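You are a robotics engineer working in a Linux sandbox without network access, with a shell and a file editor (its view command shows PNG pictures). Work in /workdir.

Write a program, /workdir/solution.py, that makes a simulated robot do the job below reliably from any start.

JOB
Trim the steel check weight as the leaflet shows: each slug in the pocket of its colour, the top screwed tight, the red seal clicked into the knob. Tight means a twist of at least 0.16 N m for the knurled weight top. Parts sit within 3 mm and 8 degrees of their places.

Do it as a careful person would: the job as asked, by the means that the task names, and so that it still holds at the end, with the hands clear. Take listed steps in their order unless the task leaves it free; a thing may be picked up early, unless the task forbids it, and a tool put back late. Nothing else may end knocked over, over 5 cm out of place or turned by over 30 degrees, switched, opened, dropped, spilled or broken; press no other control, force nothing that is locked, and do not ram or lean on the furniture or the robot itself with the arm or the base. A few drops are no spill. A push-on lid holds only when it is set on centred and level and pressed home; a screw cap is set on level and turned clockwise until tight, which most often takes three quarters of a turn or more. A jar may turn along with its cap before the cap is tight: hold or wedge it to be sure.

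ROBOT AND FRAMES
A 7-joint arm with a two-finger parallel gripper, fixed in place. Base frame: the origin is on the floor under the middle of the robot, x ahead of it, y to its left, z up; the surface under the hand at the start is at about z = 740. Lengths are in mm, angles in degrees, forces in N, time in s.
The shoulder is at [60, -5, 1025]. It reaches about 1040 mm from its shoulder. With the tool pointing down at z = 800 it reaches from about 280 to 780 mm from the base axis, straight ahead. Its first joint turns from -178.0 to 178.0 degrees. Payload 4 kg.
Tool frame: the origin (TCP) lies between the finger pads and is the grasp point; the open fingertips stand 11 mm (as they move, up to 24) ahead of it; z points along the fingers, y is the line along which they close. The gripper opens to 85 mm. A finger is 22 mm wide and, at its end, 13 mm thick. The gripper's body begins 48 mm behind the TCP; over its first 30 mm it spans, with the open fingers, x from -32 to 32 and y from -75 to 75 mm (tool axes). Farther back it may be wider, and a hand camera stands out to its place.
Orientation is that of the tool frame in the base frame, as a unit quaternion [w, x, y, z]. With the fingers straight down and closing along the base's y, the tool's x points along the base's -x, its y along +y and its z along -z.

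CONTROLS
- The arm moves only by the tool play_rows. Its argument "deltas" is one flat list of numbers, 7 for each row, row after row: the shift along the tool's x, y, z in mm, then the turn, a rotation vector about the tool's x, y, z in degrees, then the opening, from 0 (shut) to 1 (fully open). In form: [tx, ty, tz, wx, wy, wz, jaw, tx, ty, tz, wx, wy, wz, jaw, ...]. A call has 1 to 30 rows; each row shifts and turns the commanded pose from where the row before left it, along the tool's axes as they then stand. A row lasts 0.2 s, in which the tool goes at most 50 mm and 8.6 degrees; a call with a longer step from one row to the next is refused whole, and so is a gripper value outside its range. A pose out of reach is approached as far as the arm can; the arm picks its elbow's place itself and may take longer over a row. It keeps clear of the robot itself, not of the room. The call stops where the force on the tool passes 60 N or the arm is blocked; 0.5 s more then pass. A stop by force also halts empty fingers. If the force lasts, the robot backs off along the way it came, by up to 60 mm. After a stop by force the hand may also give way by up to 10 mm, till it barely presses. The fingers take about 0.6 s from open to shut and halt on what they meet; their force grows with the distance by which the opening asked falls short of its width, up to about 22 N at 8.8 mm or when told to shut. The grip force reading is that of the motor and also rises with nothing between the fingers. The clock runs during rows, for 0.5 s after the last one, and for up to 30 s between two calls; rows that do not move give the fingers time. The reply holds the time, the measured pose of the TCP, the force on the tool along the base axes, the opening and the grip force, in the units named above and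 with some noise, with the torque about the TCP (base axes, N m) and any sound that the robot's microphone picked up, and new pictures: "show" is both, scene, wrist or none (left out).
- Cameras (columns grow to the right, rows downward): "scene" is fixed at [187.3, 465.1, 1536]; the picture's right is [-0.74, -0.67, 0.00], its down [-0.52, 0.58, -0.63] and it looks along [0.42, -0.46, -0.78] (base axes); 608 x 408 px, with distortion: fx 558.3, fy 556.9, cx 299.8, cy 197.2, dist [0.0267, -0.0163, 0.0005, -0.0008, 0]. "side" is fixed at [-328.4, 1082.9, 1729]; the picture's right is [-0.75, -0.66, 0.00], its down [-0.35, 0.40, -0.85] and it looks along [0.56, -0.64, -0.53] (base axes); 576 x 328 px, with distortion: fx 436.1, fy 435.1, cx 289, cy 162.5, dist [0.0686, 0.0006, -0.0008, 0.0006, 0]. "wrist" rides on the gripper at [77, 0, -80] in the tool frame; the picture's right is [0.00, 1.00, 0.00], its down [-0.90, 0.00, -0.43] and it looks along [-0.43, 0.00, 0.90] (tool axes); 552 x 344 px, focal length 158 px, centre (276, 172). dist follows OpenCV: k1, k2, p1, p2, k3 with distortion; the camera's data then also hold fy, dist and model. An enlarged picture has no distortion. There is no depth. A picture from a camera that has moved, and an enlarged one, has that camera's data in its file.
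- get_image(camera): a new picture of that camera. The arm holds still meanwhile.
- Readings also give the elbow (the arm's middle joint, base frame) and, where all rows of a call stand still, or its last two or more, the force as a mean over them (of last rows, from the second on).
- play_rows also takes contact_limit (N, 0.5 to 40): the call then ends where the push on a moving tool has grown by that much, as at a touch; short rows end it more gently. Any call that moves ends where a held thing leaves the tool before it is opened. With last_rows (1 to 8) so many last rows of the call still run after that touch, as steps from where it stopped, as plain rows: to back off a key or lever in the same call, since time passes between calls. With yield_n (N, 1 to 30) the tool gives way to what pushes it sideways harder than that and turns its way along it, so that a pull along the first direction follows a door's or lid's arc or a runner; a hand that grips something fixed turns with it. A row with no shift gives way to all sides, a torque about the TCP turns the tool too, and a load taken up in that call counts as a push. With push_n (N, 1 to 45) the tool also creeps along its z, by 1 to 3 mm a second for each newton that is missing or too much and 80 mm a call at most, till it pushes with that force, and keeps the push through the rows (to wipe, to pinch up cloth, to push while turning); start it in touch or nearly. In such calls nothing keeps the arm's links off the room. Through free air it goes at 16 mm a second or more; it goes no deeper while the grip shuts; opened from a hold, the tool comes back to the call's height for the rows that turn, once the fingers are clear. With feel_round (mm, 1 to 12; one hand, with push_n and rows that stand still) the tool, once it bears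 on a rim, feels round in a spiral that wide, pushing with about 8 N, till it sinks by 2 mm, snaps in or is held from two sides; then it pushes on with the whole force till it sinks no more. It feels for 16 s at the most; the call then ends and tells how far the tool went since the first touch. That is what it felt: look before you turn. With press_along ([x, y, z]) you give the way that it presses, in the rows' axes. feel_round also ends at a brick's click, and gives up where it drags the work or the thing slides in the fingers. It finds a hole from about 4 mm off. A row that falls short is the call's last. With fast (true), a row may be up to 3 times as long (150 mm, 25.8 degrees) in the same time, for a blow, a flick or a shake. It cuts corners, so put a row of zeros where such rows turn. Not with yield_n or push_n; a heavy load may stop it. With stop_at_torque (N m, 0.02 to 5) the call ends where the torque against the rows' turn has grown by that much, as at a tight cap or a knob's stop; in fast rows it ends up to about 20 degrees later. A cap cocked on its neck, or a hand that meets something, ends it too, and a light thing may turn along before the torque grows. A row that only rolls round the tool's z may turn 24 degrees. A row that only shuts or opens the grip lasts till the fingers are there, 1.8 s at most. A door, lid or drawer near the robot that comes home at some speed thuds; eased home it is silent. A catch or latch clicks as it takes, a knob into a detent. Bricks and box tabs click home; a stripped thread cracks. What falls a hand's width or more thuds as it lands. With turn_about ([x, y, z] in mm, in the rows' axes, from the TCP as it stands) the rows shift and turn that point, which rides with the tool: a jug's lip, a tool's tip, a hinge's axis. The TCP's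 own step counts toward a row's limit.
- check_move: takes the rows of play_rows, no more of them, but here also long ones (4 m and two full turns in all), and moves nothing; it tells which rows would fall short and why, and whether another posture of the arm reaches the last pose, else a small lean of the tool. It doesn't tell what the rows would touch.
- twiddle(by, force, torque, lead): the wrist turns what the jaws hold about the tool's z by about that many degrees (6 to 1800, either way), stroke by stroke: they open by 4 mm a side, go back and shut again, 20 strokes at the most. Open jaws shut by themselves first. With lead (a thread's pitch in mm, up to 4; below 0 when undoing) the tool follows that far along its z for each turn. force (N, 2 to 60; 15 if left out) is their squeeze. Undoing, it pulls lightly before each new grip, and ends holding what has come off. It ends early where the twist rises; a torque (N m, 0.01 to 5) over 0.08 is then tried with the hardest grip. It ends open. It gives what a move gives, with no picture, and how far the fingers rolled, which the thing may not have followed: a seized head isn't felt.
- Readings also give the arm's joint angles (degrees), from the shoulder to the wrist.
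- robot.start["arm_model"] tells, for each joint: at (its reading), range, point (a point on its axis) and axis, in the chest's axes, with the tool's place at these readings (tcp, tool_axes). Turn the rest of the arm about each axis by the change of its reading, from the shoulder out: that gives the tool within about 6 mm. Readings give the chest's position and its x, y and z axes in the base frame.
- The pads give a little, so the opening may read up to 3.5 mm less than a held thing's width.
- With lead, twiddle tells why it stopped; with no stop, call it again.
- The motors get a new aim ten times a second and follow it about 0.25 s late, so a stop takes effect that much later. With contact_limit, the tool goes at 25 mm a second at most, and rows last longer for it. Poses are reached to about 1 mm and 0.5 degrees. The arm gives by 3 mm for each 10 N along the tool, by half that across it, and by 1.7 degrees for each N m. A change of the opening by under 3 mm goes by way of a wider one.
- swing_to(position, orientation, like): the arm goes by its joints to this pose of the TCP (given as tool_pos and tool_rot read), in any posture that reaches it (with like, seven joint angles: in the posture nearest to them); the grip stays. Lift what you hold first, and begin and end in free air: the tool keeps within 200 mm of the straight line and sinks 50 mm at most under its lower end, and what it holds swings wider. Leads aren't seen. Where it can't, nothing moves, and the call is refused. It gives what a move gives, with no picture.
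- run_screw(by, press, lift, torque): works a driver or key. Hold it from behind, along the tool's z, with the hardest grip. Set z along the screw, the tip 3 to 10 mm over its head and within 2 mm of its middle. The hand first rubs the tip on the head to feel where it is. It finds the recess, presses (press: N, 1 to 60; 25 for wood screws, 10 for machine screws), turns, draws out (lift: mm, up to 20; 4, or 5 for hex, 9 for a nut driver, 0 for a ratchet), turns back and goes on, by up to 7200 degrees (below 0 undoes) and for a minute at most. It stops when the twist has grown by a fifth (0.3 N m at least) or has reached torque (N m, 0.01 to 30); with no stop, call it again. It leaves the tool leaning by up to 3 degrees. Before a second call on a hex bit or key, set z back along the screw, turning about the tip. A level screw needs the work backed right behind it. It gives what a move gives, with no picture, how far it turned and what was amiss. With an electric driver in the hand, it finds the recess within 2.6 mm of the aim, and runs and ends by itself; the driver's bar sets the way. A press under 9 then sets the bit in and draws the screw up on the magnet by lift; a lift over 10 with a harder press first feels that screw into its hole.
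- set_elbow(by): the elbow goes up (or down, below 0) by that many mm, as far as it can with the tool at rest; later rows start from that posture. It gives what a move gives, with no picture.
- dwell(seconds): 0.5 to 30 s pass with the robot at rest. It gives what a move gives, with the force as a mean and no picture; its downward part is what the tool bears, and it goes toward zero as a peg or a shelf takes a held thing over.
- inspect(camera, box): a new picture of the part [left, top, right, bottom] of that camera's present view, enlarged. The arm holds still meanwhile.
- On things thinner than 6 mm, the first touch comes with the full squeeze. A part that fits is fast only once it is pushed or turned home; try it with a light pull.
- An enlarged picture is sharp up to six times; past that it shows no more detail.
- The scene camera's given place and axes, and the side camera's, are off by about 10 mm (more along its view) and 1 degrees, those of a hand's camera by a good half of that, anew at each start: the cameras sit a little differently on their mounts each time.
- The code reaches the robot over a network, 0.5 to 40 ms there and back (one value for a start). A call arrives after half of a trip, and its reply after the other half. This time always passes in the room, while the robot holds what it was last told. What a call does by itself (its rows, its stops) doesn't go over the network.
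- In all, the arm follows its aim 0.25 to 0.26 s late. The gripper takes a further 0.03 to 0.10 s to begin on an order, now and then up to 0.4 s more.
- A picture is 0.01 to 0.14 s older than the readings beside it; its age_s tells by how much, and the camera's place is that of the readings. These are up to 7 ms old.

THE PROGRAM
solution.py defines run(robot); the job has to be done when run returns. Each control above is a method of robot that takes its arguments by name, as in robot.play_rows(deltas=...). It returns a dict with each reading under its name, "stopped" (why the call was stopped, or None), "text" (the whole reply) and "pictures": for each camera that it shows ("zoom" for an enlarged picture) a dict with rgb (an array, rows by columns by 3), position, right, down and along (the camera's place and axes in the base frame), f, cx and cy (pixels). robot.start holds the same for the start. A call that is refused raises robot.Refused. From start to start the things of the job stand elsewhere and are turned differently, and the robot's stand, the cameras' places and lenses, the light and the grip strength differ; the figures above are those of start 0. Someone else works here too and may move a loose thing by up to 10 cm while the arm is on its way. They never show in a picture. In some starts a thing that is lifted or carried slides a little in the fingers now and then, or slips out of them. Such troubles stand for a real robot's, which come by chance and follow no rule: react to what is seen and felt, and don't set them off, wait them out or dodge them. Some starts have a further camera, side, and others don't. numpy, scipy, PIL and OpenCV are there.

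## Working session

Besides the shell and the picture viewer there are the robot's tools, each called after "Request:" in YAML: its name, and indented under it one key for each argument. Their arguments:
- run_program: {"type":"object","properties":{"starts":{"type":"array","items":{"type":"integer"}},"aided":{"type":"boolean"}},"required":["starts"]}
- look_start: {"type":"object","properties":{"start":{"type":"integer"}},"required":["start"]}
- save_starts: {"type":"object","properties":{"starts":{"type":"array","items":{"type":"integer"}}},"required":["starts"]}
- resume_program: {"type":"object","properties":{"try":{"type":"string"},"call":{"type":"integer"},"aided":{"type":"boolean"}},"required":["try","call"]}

Start 0 reads:
clock: 0.0
tool_pos: [447.7, -104.8, 1105.1]
tool_rot: [0.0, 0.0, 1.0, 0.0]
wrist_force: [-0.4, -0.3, -0.2]
moment: [0.03, 0.0, 0.01]
grip_width: 85.1
grip_force: 0.1
joint angles: [-2.2, 12.0, 16.9, 82.4, -3.5, 86.1, -161.0]
elbow: [151.0, -10.0, 1435.6]
chest position: [0.2, -0.2, 1024.7]
chest axes: [[1.0, 0.0, 0.0], [0.0, 1.0, 0.0], [0.0, 0.0, 1.0]]
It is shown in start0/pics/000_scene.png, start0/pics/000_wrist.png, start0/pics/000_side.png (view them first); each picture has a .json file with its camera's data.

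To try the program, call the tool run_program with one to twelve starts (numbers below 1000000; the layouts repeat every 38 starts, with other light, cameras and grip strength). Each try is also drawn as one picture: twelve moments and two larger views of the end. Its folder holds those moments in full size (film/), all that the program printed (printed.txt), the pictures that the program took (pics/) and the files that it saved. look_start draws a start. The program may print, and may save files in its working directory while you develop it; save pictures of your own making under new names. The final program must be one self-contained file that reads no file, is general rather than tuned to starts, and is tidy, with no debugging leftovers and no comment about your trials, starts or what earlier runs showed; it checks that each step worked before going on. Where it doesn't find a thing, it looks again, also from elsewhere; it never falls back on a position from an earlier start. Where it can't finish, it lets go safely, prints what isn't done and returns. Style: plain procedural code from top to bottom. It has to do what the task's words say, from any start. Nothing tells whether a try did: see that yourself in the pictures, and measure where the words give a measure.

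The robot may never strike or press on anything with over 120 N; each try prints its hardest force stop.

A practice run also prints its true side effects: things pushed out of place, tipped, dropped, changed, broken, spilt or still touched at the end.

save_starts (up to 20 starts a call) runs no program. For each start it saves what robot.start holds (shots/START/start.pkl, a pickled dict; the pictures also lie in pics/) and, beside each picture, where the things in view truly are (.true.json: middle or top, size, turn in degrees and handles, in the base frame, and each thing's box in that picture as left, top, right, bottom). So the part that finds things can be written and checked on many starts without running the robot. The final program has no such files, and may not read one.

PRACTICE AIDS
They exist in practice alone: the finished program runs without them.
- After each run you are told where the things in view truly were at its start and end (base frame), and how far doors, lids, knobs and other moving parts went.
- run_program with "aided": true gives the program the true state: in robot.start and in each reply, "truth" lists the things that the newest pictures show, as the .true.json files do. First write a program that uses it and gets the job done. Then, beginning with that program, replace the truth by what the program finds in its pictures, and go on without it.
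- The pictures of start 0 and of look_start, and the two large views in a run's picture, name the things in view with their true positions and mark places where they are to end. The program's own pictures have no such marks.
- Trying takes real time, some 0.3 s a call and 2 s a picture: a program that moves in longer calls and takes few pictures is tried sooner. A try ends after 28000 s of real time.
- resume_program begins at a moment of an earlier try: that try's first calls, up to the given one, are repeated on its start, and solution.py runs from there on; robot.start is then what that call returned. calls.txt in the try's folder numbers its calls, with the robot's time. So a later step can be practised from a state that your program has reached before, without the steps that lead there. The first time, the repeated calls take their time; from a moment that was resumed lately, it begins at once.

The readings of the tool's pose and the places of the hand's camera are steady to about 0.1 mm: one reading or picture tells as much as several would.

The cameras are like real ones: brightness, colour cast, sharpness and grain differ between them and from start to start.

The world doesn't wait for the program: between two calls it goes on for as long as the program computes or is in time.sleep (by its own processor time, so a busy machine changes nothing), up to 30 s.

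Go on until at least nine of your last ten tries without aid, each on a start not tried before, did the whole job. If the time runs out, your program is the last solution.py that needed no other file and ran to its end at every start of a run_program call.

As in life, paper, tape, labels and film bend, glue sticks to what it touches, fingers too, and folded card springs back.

```bash
cd /workdir; ls -laR . | head -50; cat start0/pics/*.json; nproc; free -g; python3 -c "import cv2, scipy, numpy, sys; print(cv2.__version__, scipy.__version__, numpy.__version__, sys.version)"
```

```text
.:
total 16
drwxr-xr-x  4 agent agent 4096 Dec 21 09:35 .
drwxr-xr-x 22 root  root  4096 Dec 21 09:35 ..
drwxr-xr-x  2 agent agent 4096 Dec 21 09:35 pics
drwxr-xr-x  3 agent agent 4096 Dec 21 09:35 start0

./pics:
total 8
drwxr-xr-x 2 agent agent 4096 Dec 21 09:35 .
drwxr-xr-x 4 agent agent 4096 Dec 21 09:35 ..

./start0:
total 12
drwxr-xr-x 3 agent agent 4096 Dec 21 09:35 .
drwxr-xr-x 4 agent agent 4096 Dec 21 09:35 ..
drwxr-xr-x 2 agent agent 4096 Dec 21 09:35 pics

./start0/pics:
total 852
drwxr-xr-x 2 agent agent   4096 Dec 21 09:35 .
drwxr-xr-x 3 agent agent   4096 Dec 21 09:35 ..
-rw-r--r-- 1 agent agent    275 Jan  1  1970 000_scene.json
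-rw-r--r-- 1 agent agent 326610 Jan  1  1970 000_scene.png
-rw-r--r-- 1 agent agent    276 Jan  1  1970 000_side.json
-rw-r--r-- 1 agent agent 264736 Jan  1  1970 000_side.png
-rw-r--r-- 1 agent agent    194 Jan  1  1970 000_wrist.json
-rw-r--r-- 1 agent agent 257442 Jan  1  1970 000_wrist.png
{"position": [187.3, 465.1, 1536.0], "right": [-0.7409, -0.6716, 0.0], "down": [-0.5236, 0.5776, -0.6263], "along": [0.4206, -0.464, -0.7796], "f": 558.3, "cx": 299.8, "cy": 197.2, "fy": 556.9, "dist": [0.0267, -0.0163, 0.0005, -0.0008, 0], "model": "radial", "age_s": 0.095}{"position": [-328.4, 1082.9, 1729.0], "right": [-0.7541, -0.6568, 0.0], "down": [-0.3504, 0.4023, -0.8458], "along": [0.5555, -0.6378, -0.5335], "f": 436.1, "cx": 289.0, "cy": 162.5, "fy": 435.1, "dist": [0.0686, 0.0006, -0.0008, 0.0006, 0], "model": "radial", "age_s": 0.07}{"position": [370.8, -104.1, 1184.7], "right": [0.0012, 1.0, -0.0017], "down": [0.9033, -0.0003, 0.4289], "along": [0.429, -0.0021, -0.9033], "f": 157.7, "cx": 276.0, "cy": 172.0, "age_s": 0.04}2
               total        used        free      shared  buff/cache   available
Mem:               3           0           3           0           0           3
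Swap:              0           0           0
4.12.0 1.16.1 2.3.5 3.13.15 (main, Aug  5 2026, 12:25:43) [GCC 15.3.0]
```

View /workdir/start0/pics/000_scene.png

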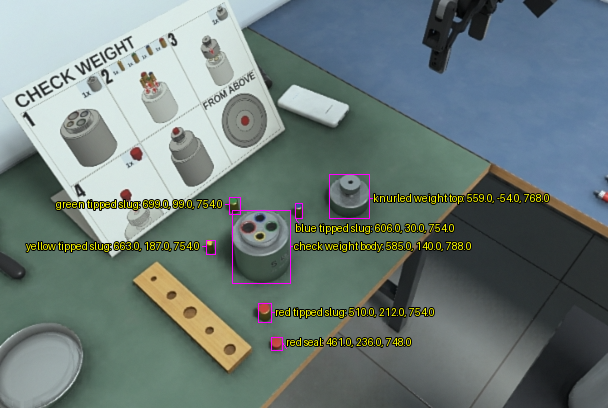

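View /workdir/start0/pics/000_wrist.png

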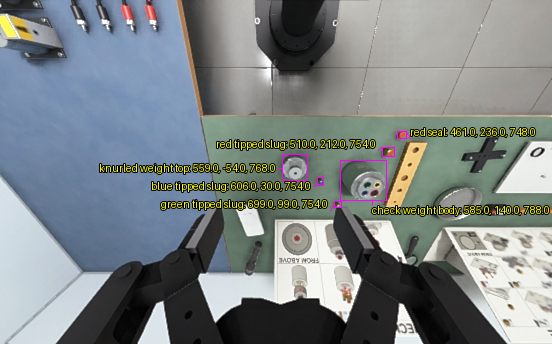

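View /workdir/start0/pics/000_side.png

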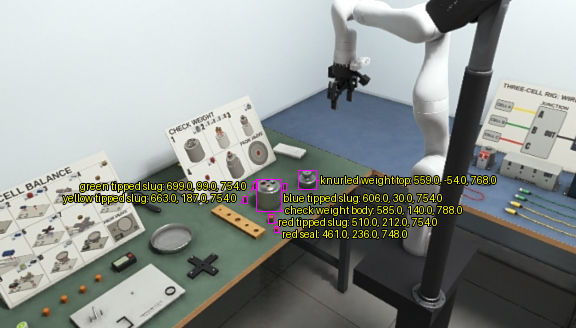

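Request:
save_starts:
  starts: [0,1,2,3,4,5,6,7,8,9,10,11,12,13,14,15,16,17,18,19]

```text
shots/0: start.pkl, pics/000_scene.true.json, pics/000_wrist.true.json, pics/000_side.true.json
shots/1: start.pkl, pics/000_scene.true.json, pics/000_wrist.true.json, pics/000_side.true.json
shots/2: start.pkl, pics/000_scene.true.json, pics/000_wrist.true.json, pics/000_side.true.json
shots/3: start.pkl, pics/000_scene.true.json, pics/000_wrist.true.json, pics/000_side.true.json
shots/4: start.pkl, pics/000_scene.true.json, pics/000_wrist.true.json, pics/000_side.true.json
shots/5: start.pkl, pics/000_scene.true.json, pics/000_wrist.true.json, pics/000_side.true.json
shots/6: start.pkl, pics/000_scene.true.json, pics/000_wrist.true.json, pics/000_side.true.json
shots/7: start.pkl, pics/000_scene.true.json, pics/000_wrist.true.json, pics/000_side.true.json
shots/8: start.pkl, pics/000_scene.true.json, pics/000_wrist.true.json, pics/000_side.true.json
shots/9: start.pkl, pics/000_scene.true.json, pics/000_wrist.true.json, pics/000_side.true.json
shots/10: start.pkl, pics/000_scene.true.json, pics/000_wrist.true.json, pics/000_side.true.json
shots/11: start.pkl, pics/000_scene.true.json, pics/000_wrist.true.json, pics/000_side.true.json
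shots/12: start.pkl, pics/000_scene.true.json, pics/000_wrist.true.json, pics/000_side.true.json
shots/13: start.pkl, pics/000_scene.true.json, pics/000_wrist.true.json, pics/000_side.true.json
shots/14: start.pkl, pics/000_scene.true.json, pics/000_wrist.true.json, pics/000_side.true.json
shots/15: start.pkl, pics/000_scene.true.json, pics/000_wrist.true.json, pics/000_side.true.json
shots/16: start.pkl, pics/000_scene.true.json, pics/000_wrist.true.json, pics/000_side.true.json
shots/17: start.pkl, pics/000_scene.true.json, pics/000_wrist.true.json, pics/000_side.true.json
shots/18: start.pkl, pics/000_scene.true.json, pics/000_wrist.true.json, pics/000_side.true.json
shots/19: start.pkl, pics/000_scene.true.json, pics/000_wrist.true.json, pics/000_side.true.json
```

```bash
cd /workdir; ls -R shots | head -40; cat shots/0/pics/*scene*.true.json; python3 -c "
import pickle
s=pickle.load(open('shots/0/start.pkl','rb'))
for k,v in s.items():
    if k=='pictures':
        for c,p in v.items(): print(c,{a:(b if a!='rgb' else b.shape) for a,b in p.items()})
    else: print(k,repr(v))
"
```

```text
shots:
0
1
10
11
12
13
14
15
16
17
18
19
2
3
4
5
6
7
8
9

shots/0:
pics
start.pkl

shots/0/pics:
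000_scene.json
000_scene.png
000_scene.true.json
000_side.json
000_side.png
000_side.true.json
000_wrist.json
000_wrist.png
000_wrist.true.json

shots/1:
pics
start.pkl
{"time_s": 0.0, "things": [{"name": "red tipped slug", "centre": [510.0, 212.0, 754.0], "size": [19.0, 19.0, 28.0], "yaw": 158.0, "tilt": 0, "foot_top_z": [740.0, 768.0], "box": [258, 303, 271, 322]}, {"name": "blue tipped slug", "centre": [606.0, 30.0, 754.0], "size": [13.0, 13.0, 28.0], "yaw": 55.0, "tilt": 0, "foot_top_z": [740.0, 768.0], "box": [295, 203, 302, 218]}, {"name": "green tipped slug", "centre": [699.0, 99.0, 754.0], "size": [16.0, 16.0, 28.0], "yaw": -95.0, "tilt": 0, "foot_top_z": [740.0, 768.0], "box": [229, 197, 240, 214]}, {"name": "yellow tipped slug", "centre": [663.0, 187.0, 754.0], "size": [11.0, 11.0, 28.0], "yaw": 7.0, "tilt": 0, "foot_top_z": [740.0, 768.0], "box": [206, 240, 215, 254]}, {"name": "knurled weight top", "centre": [559.0, -54.0, 768.0], "size": [72.0, 72.0, 56.0], "yaw": -49.0, "tilt": 0, "foot_top_z": [740.0, 796.0], "box": [329, 174, 369, 218]}, {"name": "red seal", "centre": [461.0, 236.0, 748.0], "size": [16.0, 16.0, 17.0], "yaw": 119.0, "tilt": 0, "foot_top_z": [740.0, 757.0], "box": [271, 337, 282, 350]}, {"name": "check weight body", "centre": [585.0, 140.0, 788.0], "size": [90.0, 90.0, 96.0], "yaw": -90.0, "tilt": 0, "foot_top_z": [740.0, 836.0], "box": [232, 210, 290, 283]}]}stopped None
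text 'clock: 0.0\ntool_pos: [447.7, -104.8, 1105.1]\ntool_rot: [0.0, 0.0, 1.0, 0.0]\nwrist_force: [-0.4, -0.3, -0.2]\nmoment: [0.03, 0.0, 0.01]\ngrip_width: 85.1\ngrip_force: 0.1\njoint angles: [-2.2, 12.0, 16.9, 82.4, -3.5, 86.1, -161.0]\nelbow: [151.0, -10.0, 1435.6]\nchest position: [0.2, -0.2, 1024.7]\nchest axes: [[1.0, 0.0, 0.0], [0.0, 1.0, 0.0], [0.0, 0.0, 1.0]]'
clock 0.0
tool_pos [447.7, -104.8, 1105.1]
tool_rot [0.0, 0.0, 1.0, 0.0]
wrist_force [-0.4, -0.3, -0.2]
moment [0.03, 0.0, 0.01]
grip_width 85.1
grip_force 0.1
joint angles [-2.2, 12.0, 16.9, 82.4, -3.5, 86.1, -161.0]
elbow [151.0, -10.0, 1435.6]
chest position [0.2, -0.2, 1024.7]
chest axes [[1.0, 0.0, 0.0], [0.0, 1.0, 0.0], [0.0, 0.0, 1.0]]
scene {'position': array([ 187.3,  465.1, 1536. ]), 'right': array([-0.7409, -0.6716,  0.    ]), 'down': array([-0.5236,  0.5776, -0.6263]), 'along': array([ 0.4206, -0.464 , -0.7796]), 'f': 558.3, 'cx': 299.8, 'cy': 197.2, 'fy': 556.9, 'dist': array([ 0.0267, -0.0163,  0.0005, -0.0008,  0.    ]), 'model': 'radial', 'age_s': 0.095, 'rgb': (408, 608, 3)}
wrist {'position': array([ 370.8, -104.1, 1184.7]), 'right': array([ 0.0012,  1.    , -0.0017]), 'down': array([ 9.033e-01, -3.000e-04,  4.289e-01]), 'along': array([ 0.429 , -0.0021, -0.9033]), 'f': 157.7, 'cx': 276.0, 'cy': 172.0, 'age_s': 0.04, 'rgb': (344, 552, 3)}
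side {'position': array([-328.4, 1082.9, 1729. ]), 'right': array([-0.7541, -0.6568,  0.    ]), 'down': array([-0.3504,  0.4023, -0.8458]), 'along': array([ 0.5555, -0.6378, -0.5335]), 'f': 436.1, 'cx': 289.0, 'cy': 162.5, 'fy': 435.1, 'dist': array([ 0.0686,  0.0006, -0.0008,  0.0006,  0.    ]), 'model': 'radial', 'age_s': 0.07, 'rgb': (328, 576, 3)}
arm_model {'at': [-2.21, 11.99, 16.89, 82.37, -3.47, 86.15, -161.02], 'range': [[-175.0, 175.0], [-126.0, 126.0], [-175.0, 175.0], [2.0, 145.0], [-175.0, 175.0], [-117.0, 117.0], [-175.0, 175.0]], 'point': [[60.0, 0.0, -128.4], [59.8, -5.4, 0.0], [103.2, -13.4, 205.8], [148.9, -9.1, 411.2], [347.6, -70.7, 396.8], [447.6, -104.9, 389.7], [447.7, -104.7, 222.3]], 'axis': [[0.0, 0.0, 1.0], [0.0385, 0.9993, 0.0], [-0.2076, 0.008, -0.9782], [0.3208, 0.9452, -0.0604], [-0.9435, 0.3245, 0.0671], [0.3253, 0.9456, 0.0001], [-0.0001, -0.0001, 1.0]], 'slides': [False, False, False, False, False, False, False], 'tcp': [447.7, -104.7, 80.2], 'tool_axes': [[-1.0, 0.0, -0.0001], [0.0, 1.0, 0.0001], [0.0001, 0.0001, -1.0]]}
```

Request:
save_starts:
  starts: [20,21,22,23,24,25,26,27,28,29,30,31,32,33,34,35,36,37]

```text
shots/20: start.pkl, pics/000_scene.true.json, pics/000_wrist.true.json, pics/000_side.true.json
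shots/21: start.pkl, pics/000_scene.true.json, pics/000_wrist.true.json, pics/000_side.true.json
shots/22: start.pkl, pics/000_scene.true.json, pics/000_wrist.true.json, pics/000_side.true.json
shots/23: start.pkl, pics/000_scene.true.json, pics/000_wrist.true.json, pics/000_side.true.json
shots/24: start.pkl, pics/000_scene.true.json, pics/000_wrist.true.json, pics/000_side.true.json
shots/25: start.pkl, pics/000_scene.true.json, pics/000_wrist.true.json, pics/000_side.true.json
shots/26: start.pkl, pics/000_scene.true.json, pics/000_wrist.true.json, pics/000_side.true.json
shots/27: start.pkl, pics/000_scene.true.json, pics/000_wrist.true.json, pics/000_side.true.json
shots/28: start.pkl, pics/000_scene.true.json, pics/000_wrist.true.json, pics/000_side.true.json
shots/29: start.pkl, pics/000_scene.true.json, pics/000_wrist.true.json, pics/000_side.true.json
shots/30: start.pkl, pics/000_scene.true.json, pics/000_wrist.true.json, pics/000_side.true.json
shots/31: start.pkl, pics/000_scene.true.json, pics/000_wrist.true.json, pics/000_side.true.json
shots/32: start.pkl, pics/000_scene.true.json, pics/000_wrist.true.json, pics/000_side.true.json
shots/33: start.pkl, pics/000_scene.true.json, pics/000_wrist.true.json, pics/000_side.true.json
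shots/34: start.pkl, pics/000_scene.true.json, pics/000_wrist.true.json, pics/000_side.true.json
shots/35: start.pkl, pics/000_scene.true.json, pics/000_wrist.true.json, pics/000_side.true.json
shots/36: start.pkl, pics/000_scene.true.json, pics/000_wrist.true.json, pics/000_side.true.json
shots/37: start.pkl, pics/000_scene.true.json, pics/000_wrist.true.json, pics/000_side.true.json
```

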